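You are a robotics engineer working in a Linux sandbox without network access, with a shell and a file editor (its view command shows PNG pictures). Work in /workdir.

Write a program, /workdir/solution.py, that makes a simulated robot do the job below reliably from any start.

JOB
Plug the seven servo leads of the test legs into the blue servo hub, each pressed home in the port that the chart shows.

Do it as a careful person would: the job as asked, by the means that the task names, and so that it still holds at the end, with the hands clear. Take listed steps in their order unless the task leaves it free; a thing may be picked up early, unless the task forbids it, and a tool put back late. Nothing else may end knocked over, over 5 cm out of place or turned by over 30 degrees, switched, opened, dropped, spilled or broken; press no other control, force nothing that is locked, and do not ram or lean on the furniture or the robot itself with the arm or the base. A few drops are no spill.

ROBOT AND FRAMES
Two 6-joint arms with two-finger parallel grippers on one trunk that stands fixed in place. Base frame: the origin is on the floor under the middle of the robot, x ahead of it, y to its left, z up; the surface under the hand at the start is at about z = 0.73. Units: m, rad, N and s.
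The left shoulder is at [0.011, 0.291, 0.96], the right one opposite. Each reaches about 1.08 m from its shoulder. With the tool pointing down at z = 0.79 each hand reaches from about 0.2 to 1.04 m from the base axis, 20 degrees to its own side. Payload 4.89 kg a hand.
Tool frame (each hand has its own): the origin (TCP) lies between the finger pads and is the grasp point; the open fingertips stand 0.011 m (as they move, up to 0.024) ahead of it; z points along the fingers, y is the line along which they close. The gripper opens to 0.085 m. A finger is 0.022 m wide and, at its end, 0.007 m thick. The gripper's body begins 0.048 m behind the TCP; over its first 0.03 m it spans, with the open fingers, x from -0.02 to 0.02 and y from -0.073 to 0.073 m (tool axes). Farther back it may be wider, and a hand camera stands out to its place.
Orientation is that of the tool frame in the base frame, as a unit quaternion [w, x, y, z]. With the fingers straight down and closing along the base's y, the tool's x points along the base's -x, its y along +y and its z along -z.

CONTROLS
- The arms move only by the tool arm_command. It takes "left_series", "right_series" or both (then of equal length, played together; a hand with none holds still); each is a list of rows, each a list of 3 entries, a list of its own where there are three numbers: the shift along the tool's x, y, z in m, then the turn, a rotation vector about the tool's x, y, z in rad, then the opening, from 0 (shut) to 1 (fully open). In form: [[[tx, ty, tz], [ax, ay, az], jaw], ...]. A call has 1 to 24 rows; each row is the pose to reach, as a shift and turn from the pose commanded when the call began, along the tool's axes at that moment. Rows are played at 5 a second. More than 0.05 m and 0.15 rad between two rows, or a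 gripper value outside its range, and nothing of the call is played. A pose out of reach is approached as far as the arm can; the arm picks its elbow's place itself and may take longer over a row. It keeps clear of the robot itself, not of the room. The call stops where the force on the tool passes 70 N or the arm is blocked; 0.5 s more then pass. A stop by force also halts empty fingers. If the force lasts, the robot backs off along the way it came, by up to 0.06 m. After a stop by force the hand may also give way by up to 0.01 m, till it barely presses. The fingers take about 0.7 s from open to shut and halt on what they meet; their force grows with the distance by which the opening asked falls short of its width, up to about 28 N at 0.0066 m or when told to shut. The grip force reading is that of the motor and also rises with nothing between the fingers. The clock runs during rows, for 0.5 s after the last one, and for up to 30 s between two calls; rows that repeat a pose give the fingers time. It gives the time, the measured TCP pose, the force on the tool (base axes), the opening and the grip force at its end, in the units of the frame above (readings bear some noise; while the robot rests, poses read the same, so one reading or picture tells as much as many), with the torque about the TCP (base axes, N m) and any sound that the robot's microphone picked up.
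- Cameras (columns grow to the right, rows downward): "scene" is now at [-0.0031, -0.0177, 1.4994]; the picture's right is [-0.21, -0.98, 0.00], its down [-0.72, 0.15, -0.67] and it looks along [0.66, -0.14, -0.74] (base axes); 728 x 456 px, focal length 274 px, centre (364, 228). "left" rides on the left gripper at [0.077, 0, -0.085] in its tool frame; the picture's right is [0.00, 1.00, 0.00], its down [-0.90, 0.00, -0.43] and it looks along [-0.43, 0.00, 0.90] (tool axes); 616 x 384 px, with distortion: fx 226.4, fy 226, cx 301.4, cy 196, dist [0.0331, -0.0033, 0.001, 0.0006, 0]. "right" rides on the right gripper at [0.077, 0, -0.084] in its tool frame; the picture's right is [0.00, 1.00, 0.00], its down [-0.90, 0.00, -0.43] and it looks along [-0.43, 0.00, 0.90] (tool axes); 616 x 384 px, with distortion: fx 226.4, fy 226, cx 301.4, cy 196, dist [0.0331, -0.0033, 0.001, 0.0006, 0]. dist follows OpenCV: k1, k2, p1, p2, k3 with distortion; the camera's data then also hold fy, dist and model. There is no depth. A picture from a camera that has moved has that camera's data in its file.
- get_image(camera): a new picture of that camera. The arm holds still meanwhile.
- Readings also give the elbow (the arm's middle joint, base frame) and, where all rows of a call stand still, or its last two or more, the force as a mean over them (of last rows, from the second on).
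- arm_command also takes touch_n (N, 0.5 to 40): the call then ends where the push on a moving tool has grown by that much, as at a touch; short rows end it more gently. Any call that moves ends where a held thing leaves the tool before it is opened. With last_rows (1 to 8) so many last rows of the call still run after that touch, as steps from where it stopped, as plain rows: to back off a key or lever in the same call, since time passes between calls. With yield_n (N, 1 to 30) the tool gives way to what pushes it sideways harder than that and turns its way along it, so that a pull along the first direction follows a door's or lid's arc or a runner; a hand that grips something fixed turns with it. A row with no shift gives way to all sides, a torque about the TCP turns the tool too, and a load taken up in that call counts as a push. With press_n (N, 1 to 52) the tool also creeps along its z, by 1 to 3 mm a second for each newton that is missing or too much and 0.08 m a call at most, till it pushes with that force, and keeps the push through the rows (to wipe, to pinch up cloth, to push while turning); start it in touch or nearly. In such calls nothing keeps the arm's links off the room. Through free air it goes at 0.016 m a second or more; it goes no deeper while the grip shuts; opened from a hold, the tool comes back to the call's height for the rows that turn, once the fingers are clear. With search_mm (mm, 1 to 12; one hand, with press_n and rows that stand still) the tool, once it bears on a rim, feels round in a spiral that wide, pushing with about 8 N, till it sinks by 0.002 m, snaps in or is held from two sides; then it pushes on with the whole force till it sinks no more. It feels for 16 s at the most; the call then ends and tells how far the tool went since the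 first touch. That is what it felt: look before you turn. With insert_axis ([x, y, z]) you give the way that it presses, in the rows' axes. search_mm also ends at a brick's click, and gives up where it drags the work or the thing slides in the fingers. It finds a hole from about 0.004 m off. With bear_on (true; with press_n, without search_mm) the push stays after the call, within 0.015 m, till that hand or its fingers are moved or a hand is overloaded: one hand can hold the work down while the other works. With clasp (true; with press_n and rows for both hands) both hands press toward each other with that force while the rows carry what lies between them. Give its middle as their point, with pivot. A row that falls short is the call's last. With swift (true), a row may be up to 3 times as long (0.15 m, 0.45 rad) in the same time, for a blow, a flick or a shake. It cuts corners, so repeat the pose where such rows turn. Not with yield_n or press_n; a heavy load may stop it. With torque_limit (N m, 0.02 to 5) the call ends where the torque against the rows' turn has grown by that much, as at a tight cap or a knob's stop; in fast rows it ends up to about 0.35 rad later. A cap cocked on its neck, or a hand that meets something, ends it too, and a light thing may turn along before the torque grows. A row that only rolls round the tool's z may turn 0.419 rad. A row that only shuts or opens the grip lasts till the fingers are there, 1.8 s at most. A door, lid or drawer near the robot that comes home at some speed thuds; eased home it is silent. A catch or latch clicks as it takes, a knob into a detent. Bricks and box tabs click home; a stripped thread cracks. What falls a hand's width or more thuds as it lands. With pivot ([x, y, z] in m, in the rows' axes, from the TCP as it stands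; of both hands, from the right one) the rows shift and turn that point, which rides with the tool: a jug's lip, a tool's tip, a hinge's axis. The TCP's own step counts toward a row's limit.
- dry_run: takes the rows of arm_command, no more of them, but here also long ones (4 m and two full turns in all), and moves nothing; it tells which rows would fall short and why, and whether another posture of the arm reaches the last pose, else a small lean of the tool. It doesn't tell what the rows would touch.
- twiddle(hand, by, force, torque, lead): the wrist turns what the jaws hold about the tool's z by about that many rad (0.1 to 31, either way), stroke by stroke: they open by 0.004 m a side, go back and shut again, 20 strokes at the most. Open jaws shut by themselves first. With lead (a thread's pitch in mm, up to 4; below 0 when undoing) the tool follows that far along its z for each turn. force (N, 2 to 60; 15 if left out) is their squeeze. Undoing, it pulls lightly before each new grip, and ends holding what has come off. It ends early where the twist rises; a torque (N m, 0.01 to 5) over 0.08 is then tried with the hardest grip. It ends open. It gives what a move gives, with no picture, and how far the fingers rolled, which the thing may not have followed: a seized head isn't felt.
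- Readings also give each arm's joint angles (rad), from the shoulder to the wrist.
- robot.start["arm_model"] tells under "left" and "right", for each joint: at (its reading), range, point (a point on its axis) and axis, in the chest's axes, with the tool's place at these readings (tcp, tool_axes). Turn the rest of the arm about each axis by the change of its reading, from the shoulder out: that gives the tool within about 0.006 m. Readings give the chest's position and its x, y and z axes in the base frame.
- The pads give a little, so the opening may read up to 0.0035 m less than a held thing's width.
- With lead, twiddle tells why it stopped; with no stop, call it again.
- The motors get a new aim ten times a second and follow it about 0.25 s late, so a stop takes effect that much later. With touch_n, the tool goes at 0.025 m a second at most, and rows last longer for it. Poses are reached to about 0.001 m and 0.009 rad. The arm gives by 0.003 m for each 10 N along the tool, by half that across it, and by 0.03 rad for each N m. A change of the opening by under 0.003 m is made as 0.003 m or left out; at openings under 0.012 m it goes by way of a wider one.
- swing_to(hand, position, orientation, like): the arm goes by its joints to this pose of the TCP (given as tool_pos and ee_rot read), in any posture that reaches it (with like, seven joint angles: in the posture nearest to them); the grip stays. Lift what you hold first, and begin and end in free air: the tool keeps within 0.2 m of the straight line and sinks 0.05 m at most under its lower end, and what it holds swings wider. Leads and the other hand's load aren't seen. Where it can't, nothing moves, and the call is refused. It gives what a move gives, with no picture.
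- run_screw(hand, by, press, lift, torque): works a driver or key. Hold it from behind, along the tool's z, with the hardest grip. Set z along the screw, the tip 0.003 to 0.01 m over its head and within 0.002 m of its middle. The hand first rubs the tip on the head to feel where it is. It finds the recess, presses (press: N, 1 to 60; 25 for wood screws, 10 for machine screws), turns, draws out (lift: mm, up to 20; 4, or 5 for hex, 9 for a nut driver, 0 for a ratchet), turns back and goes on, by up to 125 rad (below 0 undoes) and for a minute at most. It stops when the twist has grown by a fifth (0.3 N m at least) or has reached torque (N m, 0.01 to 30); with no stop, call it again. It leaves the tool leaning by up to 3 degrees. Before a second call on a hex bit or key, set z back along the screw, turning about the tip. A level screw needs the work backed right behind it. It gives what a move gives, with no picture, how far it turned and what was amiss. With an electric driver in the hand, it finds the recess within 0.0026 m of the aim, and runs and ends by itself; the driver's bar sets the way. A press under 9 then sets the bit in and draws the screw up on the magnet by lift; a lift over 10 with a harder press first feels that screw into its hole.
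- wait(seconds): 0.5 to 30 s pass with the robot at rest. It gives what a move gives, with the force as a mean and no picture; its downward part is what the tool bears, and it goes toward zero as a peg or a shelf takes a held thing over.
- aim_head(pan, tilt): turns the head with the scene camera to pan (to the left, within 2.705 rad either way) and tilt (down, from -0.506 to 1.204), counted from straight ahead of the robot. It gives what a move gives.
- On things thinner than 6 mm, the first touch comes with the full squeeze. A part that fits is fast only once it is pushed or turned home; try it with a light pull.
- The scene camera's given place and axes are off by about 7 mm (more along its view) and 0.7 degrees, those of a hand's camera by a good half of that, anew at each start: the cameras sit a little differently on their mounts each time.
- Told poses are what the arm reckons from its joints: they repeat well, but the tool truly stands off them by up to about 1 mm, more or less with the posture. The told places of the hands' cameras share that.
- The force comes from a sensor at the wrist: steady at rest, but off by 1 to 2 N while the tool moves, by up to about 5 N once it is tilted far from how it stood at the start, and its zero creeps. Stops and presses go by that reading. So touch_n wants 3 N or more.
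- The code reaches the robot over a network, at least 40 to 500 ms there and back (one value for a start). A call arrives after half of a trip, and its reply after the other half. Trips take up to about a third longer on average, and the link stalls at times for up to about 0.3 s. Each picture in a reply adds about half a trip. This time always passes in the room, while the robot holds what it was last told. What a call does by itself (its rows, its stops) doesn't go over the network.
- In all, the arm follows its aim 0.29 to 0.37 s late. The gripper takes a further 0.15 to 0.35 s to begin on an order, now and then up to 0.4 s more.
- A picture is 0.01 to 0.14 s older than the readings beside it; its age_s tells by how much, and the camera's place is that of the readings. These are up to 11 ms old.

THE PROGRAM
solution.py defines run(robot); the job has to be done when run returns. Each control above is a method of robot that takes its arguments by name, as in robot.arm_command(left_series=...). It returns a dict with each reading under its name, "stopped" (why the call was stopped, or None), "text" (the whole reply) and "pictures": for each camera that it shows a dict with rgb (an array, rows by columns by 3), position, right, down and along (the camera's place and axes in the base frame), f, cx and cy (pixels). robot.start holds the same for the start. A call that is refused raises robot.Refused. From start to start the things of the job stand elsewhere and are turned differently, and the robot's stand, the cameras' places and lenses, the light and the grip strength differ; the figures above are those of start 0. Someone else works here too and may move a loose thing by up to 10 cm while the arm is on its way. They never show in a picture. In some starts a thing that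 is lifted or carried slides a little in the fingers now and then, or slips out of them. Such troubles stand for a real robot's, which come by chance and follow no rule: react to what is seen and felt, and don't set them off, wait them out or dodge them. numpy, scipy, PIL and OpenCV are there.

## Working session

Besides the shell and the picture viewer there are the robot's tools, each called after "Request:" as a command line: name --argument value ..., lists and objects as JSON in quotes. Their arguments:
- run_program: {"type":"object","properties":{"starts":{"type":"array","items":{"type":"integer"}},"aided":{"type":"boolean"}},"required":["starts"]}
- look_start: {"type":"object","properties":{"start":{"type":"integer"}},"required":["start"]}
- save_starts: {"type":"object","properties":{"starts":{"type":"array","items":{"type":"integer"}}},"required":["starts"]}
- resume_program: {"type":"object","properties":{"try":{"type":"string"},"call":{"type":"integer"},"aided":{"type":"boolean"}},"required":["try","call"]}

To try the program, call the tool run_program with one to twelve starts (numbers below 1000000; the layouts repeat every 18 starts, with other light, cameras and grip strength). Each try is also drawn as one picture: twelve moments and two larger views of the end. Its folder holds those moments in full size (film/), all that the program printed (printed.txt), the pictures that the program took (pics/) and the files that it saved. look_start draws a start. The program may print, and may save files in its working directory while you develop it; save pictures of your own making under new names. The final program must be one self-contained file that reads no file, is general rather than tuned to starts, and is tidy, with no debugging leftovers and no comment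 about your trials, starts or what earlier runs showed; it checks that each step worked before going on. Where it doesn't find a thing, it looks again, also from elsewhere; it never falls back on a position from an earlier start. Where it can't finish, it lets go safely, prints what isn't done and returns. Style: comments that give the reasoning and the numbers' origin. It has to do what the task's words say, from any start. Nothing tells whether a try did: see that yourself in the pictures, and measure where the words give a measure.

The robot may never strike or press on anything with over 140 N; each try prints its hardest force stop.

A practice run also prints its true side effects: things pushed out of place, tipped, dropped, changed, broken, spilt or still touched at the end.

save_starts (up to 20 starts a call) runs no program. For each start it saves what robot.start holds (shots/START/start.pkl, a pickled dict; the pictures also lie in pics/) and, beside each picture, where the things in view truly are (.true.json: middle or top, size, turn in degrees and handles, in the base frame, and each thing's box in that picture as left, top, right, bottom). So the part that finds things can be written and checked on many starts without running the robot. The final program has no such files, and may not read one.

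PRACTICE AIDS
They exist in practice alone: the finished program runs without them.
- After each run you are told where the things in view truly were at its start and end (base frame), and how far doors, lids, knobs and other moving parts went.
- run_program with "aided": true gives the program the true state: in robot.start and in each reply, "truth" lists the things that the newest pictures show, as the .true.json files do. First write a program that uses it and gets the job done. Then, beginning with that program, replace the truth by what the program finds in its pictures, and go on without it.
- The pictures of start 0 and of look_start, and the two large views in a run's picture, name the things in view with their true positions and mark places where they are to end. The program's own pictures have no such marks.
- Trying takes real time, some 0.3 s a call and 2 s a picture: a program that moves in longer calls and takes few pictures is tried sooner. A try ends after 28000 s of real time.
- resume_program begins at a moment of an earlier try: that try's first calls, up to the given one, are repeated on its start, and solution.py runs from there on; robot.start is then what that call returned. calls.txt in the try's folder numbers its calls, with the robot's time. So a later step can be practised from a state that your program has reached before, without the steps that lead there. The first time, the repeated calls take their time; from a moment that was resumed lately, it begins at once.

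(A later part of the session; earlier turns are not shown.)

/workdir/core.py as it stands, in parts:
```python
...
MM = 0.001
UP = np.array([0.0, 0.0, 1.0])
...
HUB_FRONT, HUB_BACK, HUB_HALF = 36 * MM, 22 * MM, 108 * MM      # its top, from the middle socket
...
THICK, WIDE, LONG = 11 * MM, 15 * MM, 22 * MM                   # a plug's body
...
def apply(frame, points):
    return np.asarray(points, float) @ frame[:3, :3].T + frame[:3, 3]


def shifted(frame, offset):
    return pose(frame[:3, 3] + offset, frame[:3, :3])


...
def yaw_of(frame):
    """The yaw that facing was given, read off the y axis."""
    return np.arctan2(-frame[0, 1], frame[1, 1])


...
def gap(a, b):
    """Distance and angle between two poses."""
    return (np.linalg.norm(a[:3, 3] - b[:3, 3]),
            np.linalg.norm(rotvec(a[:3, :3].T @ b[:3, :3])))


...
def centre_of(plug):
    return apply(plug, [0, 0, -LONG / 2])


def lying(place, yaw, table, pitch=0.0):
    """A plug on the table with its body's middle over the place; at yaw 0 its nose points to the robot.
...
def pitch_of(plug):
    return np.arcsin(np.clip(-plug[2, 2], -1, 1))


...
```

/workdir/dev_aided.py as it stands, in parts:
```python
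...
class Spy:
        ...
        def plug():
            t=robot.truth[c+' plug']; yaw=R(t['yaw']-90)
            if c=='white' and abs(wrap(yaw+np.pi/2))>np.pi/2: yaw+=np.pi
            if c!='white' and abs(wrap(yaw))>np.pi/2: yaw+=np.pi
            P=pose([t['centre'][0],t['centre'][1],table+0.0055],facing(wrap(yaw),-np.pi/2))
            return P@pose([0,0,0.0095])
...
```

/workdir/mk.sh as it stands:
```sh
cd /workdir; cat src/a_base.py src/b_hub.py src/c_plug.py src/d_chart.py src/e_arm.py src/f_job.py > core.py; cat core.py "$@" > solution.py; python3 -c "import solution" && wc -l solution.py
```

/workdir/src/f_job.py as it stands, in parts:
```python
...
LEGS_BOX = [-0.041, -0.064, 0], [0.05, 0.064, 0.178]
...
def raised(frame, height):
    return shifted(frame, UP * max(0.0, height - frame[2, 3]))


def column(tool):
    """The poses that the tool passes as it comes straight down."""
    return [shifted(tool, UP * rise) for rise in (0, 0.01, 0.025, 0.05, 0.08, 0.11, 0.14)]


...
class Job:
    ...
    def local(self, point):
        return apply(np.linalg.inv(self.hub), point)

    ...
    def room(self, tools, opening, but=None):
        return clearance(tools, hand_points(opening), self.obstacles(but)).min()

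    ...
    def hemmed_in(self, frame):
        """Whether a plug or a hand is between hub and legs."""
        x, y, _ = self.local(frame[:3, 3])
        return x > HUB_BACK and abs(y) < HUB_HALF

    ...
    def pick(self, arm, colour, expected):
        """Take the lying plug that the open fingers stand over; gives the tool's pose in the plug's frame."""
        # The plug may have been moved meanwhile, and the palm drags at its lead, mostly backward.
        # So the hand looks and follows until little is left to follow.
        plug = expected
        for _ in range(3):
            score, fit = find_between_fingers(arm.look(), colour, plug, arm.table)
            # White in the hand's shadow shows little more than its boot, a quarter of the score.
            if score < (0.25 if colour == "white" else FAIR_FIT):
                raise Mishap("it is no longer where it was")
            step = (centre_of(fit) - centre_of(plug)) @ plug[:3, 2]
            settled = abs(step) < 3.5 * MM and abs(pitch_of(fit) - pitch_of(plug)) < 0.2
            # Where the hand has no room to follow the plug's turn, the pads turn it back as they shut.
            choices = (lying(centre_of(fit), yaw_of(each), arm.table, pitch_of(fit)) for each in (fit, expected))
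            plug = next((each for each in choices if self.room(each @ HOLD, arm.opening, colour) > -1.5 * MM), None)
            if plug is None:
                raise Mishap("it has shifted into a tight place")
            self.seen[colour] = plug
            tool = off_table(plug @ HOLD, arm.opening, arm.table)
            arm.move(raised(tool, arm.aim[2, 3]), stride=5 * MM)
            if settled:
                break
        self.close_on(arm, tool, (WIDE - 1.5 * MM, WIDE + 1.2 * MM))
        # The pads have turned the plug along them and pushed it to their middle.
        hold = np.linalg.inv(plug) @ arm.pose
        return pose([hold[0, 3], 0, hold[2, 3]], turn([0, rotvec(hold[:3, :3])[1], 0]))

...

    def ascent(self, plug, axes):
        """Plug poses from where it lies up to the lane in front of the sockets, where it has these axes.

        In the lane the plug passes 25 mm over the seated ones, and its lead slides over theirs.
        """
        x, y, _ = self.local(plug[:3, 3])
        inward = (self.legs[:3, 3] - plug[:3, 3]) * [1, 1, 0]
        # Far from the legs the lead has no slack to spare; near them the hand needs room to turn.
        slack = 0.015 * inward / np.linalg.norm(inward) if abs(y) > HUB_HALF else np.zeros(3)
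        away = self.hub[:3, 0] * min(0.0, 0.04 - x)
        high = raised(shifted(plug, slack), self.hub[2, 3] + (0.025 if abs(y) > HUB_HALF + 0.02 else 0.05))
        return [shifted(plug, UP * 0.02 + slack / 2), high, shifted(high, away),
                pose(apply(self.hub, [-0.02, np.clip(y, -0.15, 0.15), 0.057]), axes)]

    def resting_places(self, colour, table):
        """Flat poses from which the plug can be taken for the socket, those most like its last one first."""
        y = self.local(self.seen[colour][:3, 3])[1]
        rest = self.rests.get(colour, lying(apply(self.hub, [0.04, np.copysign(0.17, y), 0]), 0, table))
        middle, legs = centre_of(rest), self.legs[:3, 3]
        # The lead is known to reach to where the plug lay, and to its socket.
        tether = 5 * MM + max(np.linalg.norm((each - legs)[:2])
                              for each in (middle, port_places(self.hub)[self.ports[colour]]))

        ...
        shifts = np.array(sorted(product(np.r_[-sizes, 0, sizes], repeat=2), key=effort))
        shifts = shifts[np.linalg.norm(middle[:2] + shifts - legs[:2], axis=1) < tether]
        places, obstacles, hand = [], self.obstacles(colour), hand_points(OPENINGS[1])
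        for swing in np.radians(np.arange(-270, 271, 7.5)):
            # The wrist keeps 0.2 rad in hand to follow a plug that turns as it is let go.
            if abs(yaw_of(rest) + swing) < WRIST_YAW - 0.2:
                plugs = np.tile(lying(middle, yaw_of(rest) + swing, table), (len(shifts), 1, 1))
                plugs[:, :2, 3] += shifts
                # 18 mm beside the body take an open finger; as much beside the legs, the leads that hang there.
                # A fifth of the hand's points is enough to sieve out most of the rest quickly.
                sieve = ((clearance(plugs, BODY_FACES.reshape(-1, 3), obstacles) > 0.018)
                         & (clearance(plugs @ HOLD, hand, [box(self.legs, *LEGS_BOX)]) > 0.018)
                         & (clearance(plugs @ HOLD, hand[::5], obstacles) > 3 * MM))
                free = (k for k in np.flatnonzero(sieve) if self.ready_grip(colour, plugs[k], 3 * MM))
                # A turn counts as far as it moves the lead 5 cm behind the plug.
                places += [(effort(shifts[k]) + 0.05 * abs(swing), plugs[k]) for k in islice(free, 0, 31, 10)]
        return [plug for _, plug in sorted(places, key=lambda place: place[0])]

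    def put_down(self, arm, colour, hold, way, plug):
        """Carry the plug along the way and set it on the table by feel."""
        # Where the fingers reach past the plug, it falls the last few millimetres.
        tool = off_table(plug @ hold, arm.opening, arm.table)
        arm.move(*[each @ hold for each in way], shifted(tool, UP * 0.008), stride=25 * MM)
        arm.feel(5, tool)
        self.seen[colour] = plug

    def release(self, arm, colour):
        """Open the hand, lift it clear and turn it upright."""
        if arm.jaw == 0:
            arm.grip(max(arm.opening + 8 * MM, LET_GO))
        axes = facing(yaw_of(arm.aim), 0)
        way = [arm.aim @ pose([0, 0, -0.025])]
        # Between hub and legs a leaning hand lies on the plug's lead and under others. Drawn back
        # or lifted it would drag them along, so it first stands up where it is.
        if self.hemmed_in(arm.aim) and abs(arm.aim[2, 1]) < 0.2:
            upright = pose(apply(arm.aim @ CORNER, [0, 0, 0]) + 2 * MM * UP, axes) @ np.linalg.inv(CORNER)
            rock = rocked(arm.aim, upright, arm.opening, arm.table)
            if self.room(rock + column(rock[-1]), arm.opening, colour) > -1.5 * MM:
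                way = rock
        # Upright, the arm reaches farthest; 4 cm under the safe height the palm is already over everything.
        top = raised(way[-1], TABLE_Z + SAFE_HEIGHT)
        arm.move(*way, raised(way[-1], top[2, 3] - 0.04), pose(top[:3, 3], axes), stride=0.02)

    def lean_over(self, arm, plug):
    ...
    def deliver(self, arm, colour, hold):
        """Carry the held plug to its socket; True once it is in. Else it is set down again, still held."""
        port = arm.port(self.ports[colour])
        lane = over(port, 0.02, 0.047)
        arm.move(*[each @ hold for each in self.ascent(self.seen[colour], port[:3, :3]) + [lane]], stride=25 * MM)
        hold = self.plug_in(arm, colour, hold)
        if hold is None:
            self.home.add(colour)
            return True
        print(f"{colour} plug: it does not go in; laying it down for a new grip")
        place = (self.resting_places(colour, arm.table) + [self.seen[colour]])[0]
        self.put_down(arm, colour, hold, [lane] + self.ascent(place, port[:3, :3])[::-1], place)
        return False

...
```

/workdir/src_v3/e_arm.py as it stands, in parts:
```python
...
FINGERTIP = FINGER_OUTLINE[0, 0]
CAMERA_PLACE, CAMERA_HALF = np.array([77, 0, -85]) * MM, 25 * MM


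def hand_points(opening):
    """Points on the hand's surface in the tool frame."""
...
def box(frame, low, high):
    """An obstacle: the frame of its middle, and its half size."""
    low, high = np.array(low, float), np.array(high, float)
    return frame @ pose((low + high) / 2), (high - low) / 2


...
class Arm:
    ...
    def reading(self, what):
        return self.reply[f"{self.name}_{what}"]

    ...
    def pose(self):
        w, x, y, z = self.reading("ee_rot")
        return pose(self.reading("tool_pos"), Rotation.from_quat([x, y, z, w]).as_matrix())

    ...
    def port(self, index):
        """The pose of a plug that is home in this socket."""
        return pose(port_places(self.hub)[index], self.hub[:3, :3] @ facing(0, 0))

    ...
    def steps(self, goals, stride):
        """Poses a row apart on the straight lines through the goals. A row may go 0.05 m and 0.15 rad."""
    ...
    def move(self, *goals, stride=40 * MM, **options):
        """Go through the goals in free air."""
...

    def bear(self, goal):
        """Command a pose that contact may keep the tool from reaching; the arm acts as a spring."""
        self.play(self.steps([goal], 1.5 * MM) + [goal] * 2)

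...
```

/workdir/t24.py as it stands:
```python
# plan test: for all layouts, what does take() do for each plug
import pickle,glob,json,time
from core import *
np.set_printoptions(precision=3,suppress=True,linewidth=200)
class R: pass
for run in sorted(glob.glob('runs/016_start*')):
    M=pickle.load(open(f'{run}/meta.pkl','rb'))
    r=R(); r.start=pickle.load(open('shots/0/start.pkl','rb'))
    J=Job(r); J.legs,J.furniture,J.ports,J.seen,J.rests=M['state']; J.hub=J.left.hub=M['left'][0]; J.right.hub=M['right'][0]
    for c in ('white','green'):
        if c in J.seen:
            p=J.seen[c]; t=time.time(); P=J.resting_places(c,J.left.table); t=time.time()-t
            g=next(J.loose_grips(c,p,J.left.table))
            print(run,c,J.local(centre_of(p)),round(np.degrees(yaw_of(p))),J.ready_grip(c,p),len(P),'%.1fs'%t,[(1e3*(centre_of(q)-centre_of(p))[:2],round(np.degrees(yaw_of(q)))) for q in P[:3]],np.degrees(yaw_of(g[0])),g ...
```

View /workdir/v/a.png

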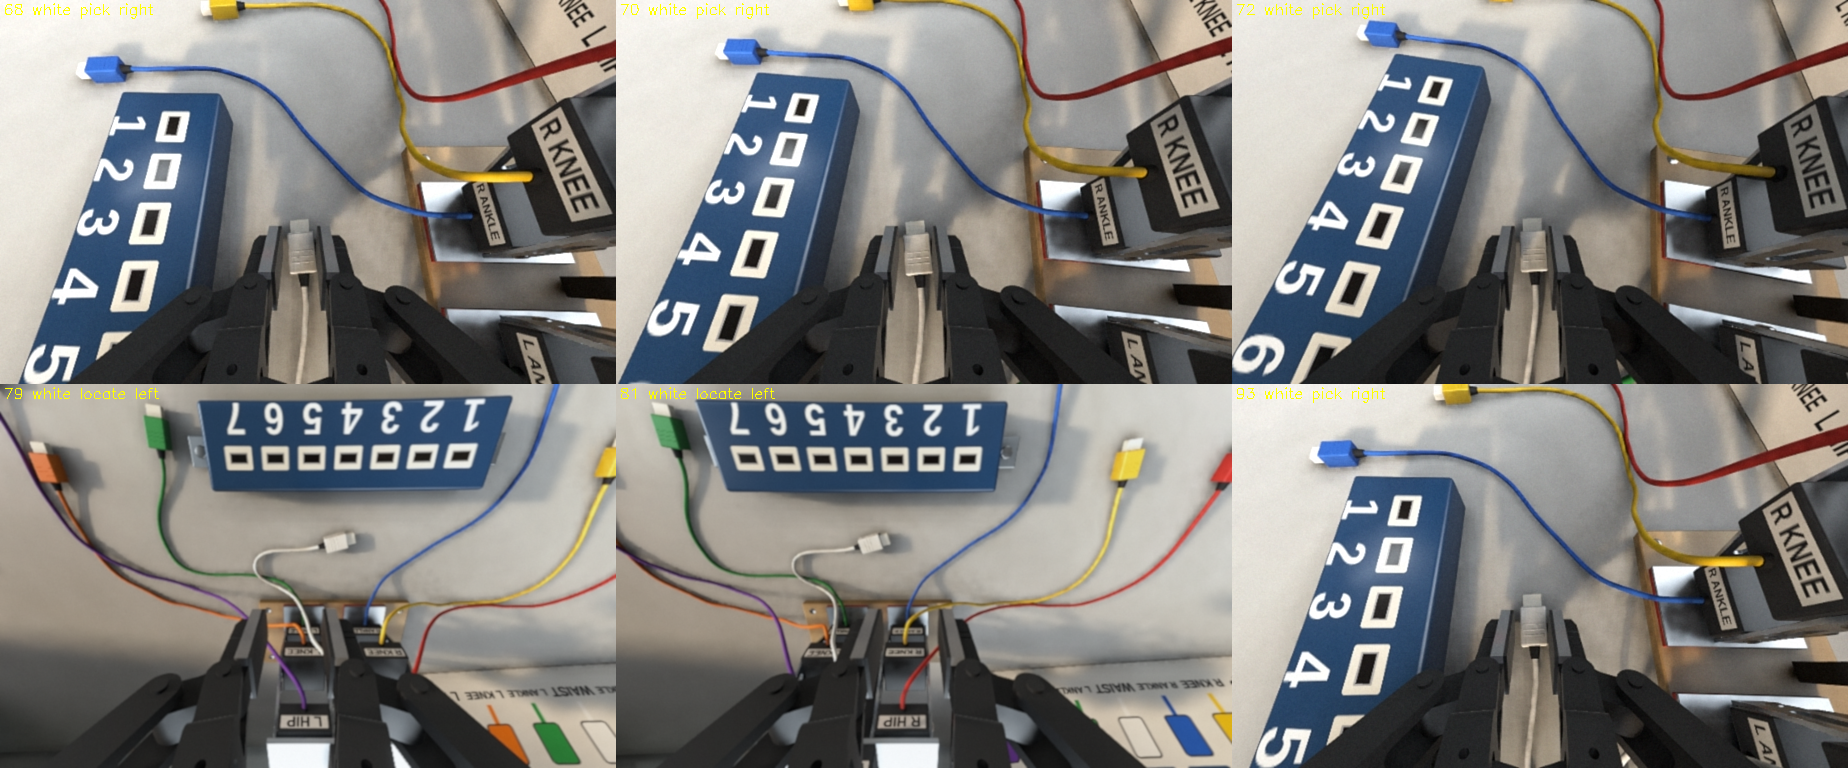

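View /workdir/v/b.png

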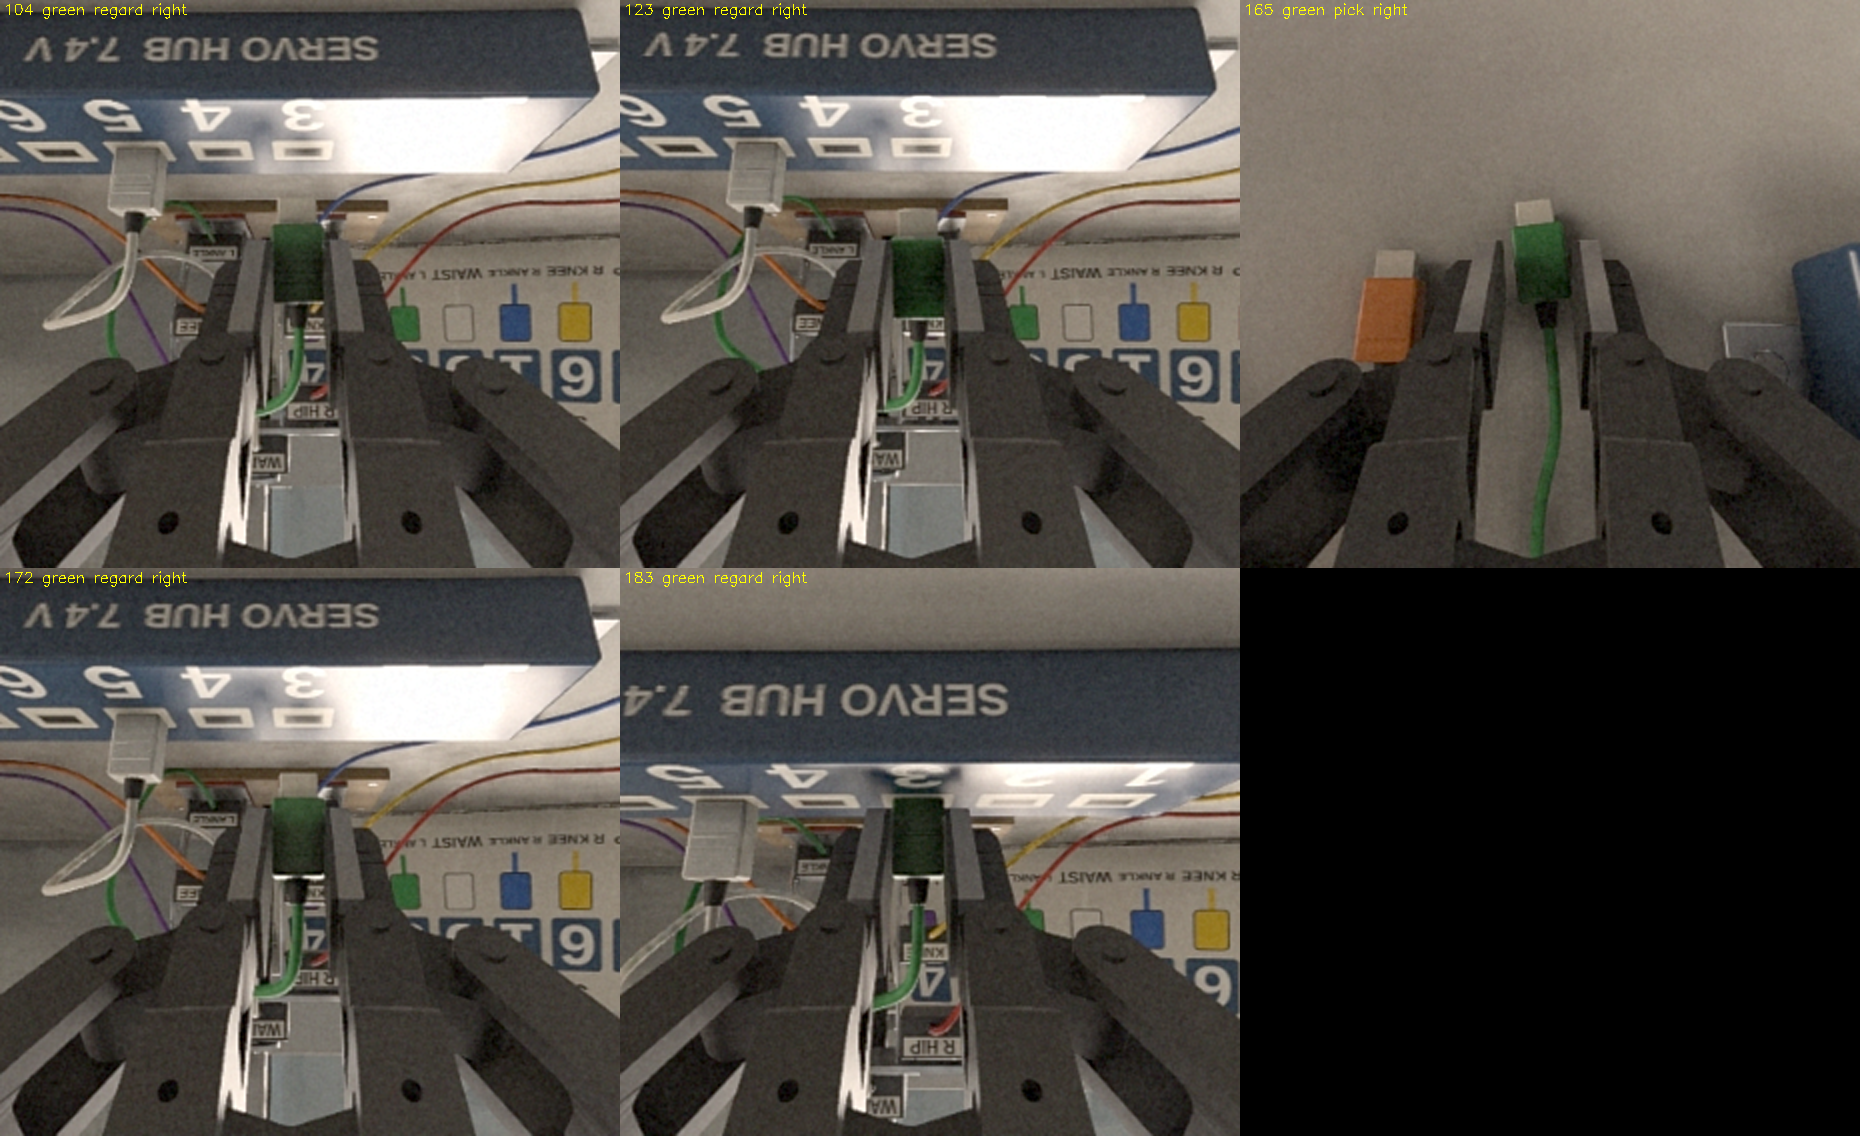

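```bash
cd /workdir && python3 - <<'EOF'
def rep(a,b):
    global s
    assert s.count(a)==1,(s.count(a),a)
    s=s.replace(a,b)
p='src/e_arm.py'; s=open(p).read()
rep('''    def bear(self, goal):''','''    def ease(self, *goals):
        """Go through the goals where a lead may catch on the hand. If one does, go back the same way."""
        poses, opening = [self.aim] + self.steps(goals, 25 * MM), self.opening
        try:
            self.move(*poses[1:], touch_n=SNAG)
        except Stopped:
            # Fingers that have shut farther have lost the plug: there is nothing to undo then.
            if self.opening > opening - 2 * MM:
                passed = np.argmin([np.dot(gap(self.pose, each), (1, 0.05)) for each in poses])
                self.move(*poses[passed::-1], touch_n=SNAG)
            raise

    def bear(self, goal):''')
rep('''CAMERA_PLACE, CAMERA_HALF = np.array([77, 0, -85]) * MM, 25 * MM
''','''CAMERA_PLACE, CAMERA_HALF = np.array([77, 0, -85]) * MM, 25 * MM
# The force that tells of a caught lead: twice what tilting and moving can add to the reading.
SNAG = 14.0
''')
open(p,'w').write(s)

p='src/f_job.py'; s=open(p).read()
rep('''            # Where the hand has no room to follow the plug's turn, the pads turn it back as they shut.
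            choices = (lying(centre_of(fit), yaw_of(each), arm.table, pitch_of(fit)) for each in (fit, expected))
''','''            # Where the hand has no room to follow the plug's turn, the pads turn it back as they shut.
            yaws = [yaw_of(expected)] if self.hemmed_in(expected) else [yaw_of(fit), yaw_of(expected)]
            choices = (lying(centre_of(fit), yaw, arm.table, pitch_of(fit)) for yaw in yaws)
''')
a=s.index('    def ascent(self'); b=s.index('    def resting_places(self')
s=s[:a]+'''    def off_legs(self, frame):
        """The shift that takes a plug or a hand near the legs to 4 cm behind the sockets.

        Hands rise along it at a slant: going straight up, a finger's knuckle would scoop up the
        leads that hang from the legs.
        """
        return self.hub[:3, 0] * min(0.0, 0.04 - self.local(frame[:3, 3])[0])

    def ascent(self, plug, axes):
        """Plug poses from where it lies up to the lane in front of the sockets, where it has these axes.

        In the lane the plug passes 25 mm over the seated ones, and its lead slides over theirs.
        """
        y = self.local(plug[:3, 3])[1]
        inward = (self.legs[:3, 3] - plug[:3, 3]) * [1, 1, 0]
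        # Far from the legs the lead has no slack to spare.
        slack = 0.015 * inward / np.linalg.norm(inward) if abs(y) > HUB_HALF else np.zeros(3)
        clear = shifted(plug, UP * 0.045 + slack + self.off_legs(shifted(plug, slack)))
        return [shifted(plug, UP * 0.008 + slack / 4), clear,
                raised(clear, self.hub[2, 3] + (0.025 if abs(y) > HUB_HALF + 0.02 else 0.05)),
                pose(apply(self.hub, [-0.02, np.clip(y, -0.15, 0.15), 0.057]), axes)]

'''+s[b:]
rep('''                # 18 mm beside the body take an open finger; as much beside the legs, the leads that hang there.
''','''                # 18 mm beside the body take an open finger, 22 mm beside the legs the leads that hang there.
''')
rep('''[box(self.legs, *LEGS_BOX)]) > 0.018)''','''[box(self.legs, *LEGS_BOX)]) > 0.022)''')
rep('''        arm.move(*[each @ hold for each in way], shifted(tool, UP * 0.008), stride=25 * MM)''',
    '''        arm.ease(*[each @ hold for each in way], shifted(tool, UP * 0.008))''')
rep('''        arm.move(*[each @ hold for each in self.ascent(self.seen[colour], port[:3, :3]) + [lane]], stride=25 * MM)''',
    '''        arm.ease(*[each @ hold for each in self.ascent(self.seen[colour], port[:3, :3]) + [lane]])''')
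rep('''            if self.room(rock + column(rock[-1]), arm.opening, colour) > -1.5 * MM:
                way = rock
''','''            if self.room(rock + column(rock[-1]), arm.opening, colour) > -1.5 * MM:
                way = rock + [shifted(rock[-1], UP * WIDE)]
        if self.hemmed_in(way[-1]):
            slant = shifted(way[-1], UP * 0.04 + self.off_legs(way[-1]))
            way += [slant] if self.room(column(slant), arm.opening, colour) > 0 else []
''')
rep('''        arm.move(*way, raised(way[-1], top[2, 3] - 0.04), pose(top[:3, 3], axes), stride=0.02)''',
    '''        arm.ease(*way, raised(way[-1], top[2, 3] - 0.04), pose(top[:3, 3], axes))''')
open(p,'w').write(s)
EOF
sh mk.sh dev_spy.py; python3 t24.py | grep white
```

```text
1510 solution.py
runs/016_start0 white [ 0.077  0.026 -0.025] -82 0.03 62 1.0s [(array([-6.,  0.]), -97), (array([ -6., -10.]), -97), (array([ -6., -32.]), -97)] -82.18205710086791 [-1.     0.756] 0.03
runs/016_start11 white [ 0.076  0.002 -0.025] -93 0.03 70 1.1s [(array([0., 0.]), -101), (array([-6.,  3.]), -93), (array([ 0., 14.]), -101)] -93.49181218206718 [-1.     0.755] 0.03
runs/016_start2 white [ 0.086  0.061 -0.025] -83 None 55 0.8s [(array([-14.,   0.]), -98), (array([-14., -10.]), -98), (array([-14., -32.]), -98)] -82.86461668671777 [-0.94   0.758] 0.03
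runs/016_start3 white [ 0.093  0.056 -0.025] -84 None 34 0.8s [(array([-27.,   0.]), -91), (array([-22.,   0.]), -99), (array([-27.,  32.]), -91)] -83.92975227492718 [-0.985  0.759] 0.03
runs/016_start4 white [ 0.065  0.063 -0.025] -86 0.03 37 0.8s [(array([3., 0.]), -93), (array([10.,  3.]), -101), (array([  3., -10.]), -93)] -85.66200093859158 [-1.     0.755] 0.03
runs/016_start6 white [ 0.081  0.039 -0.026] -94 0.03 57 1.0s [(array([-6.,  3.]), -101), (array([-14.,   3.]), -94), (array([-14.,  32.]), -94)] -93.87403873122341 [-1.     0.756] 0.03
runs/016_start8 white [ 0.073 -0.005 -0.025] -94 0.03 55 0.9s [(array([0., 0.]), -101), (array([ 0., 14.]), -101), (array([  0., -10.]), -101)] -93.50882580787942 [-1.     0.755] 0.03
runs/016_start9 white [ 0.056  0.044 -0.025] -87 0.022 50 0.9s [(array([14.,  3.]), -95), (array([18.,  3.]), -102), (array([14., 32.]), -95)] -87.23118790732639 [-1.     0.755] 0.03
```

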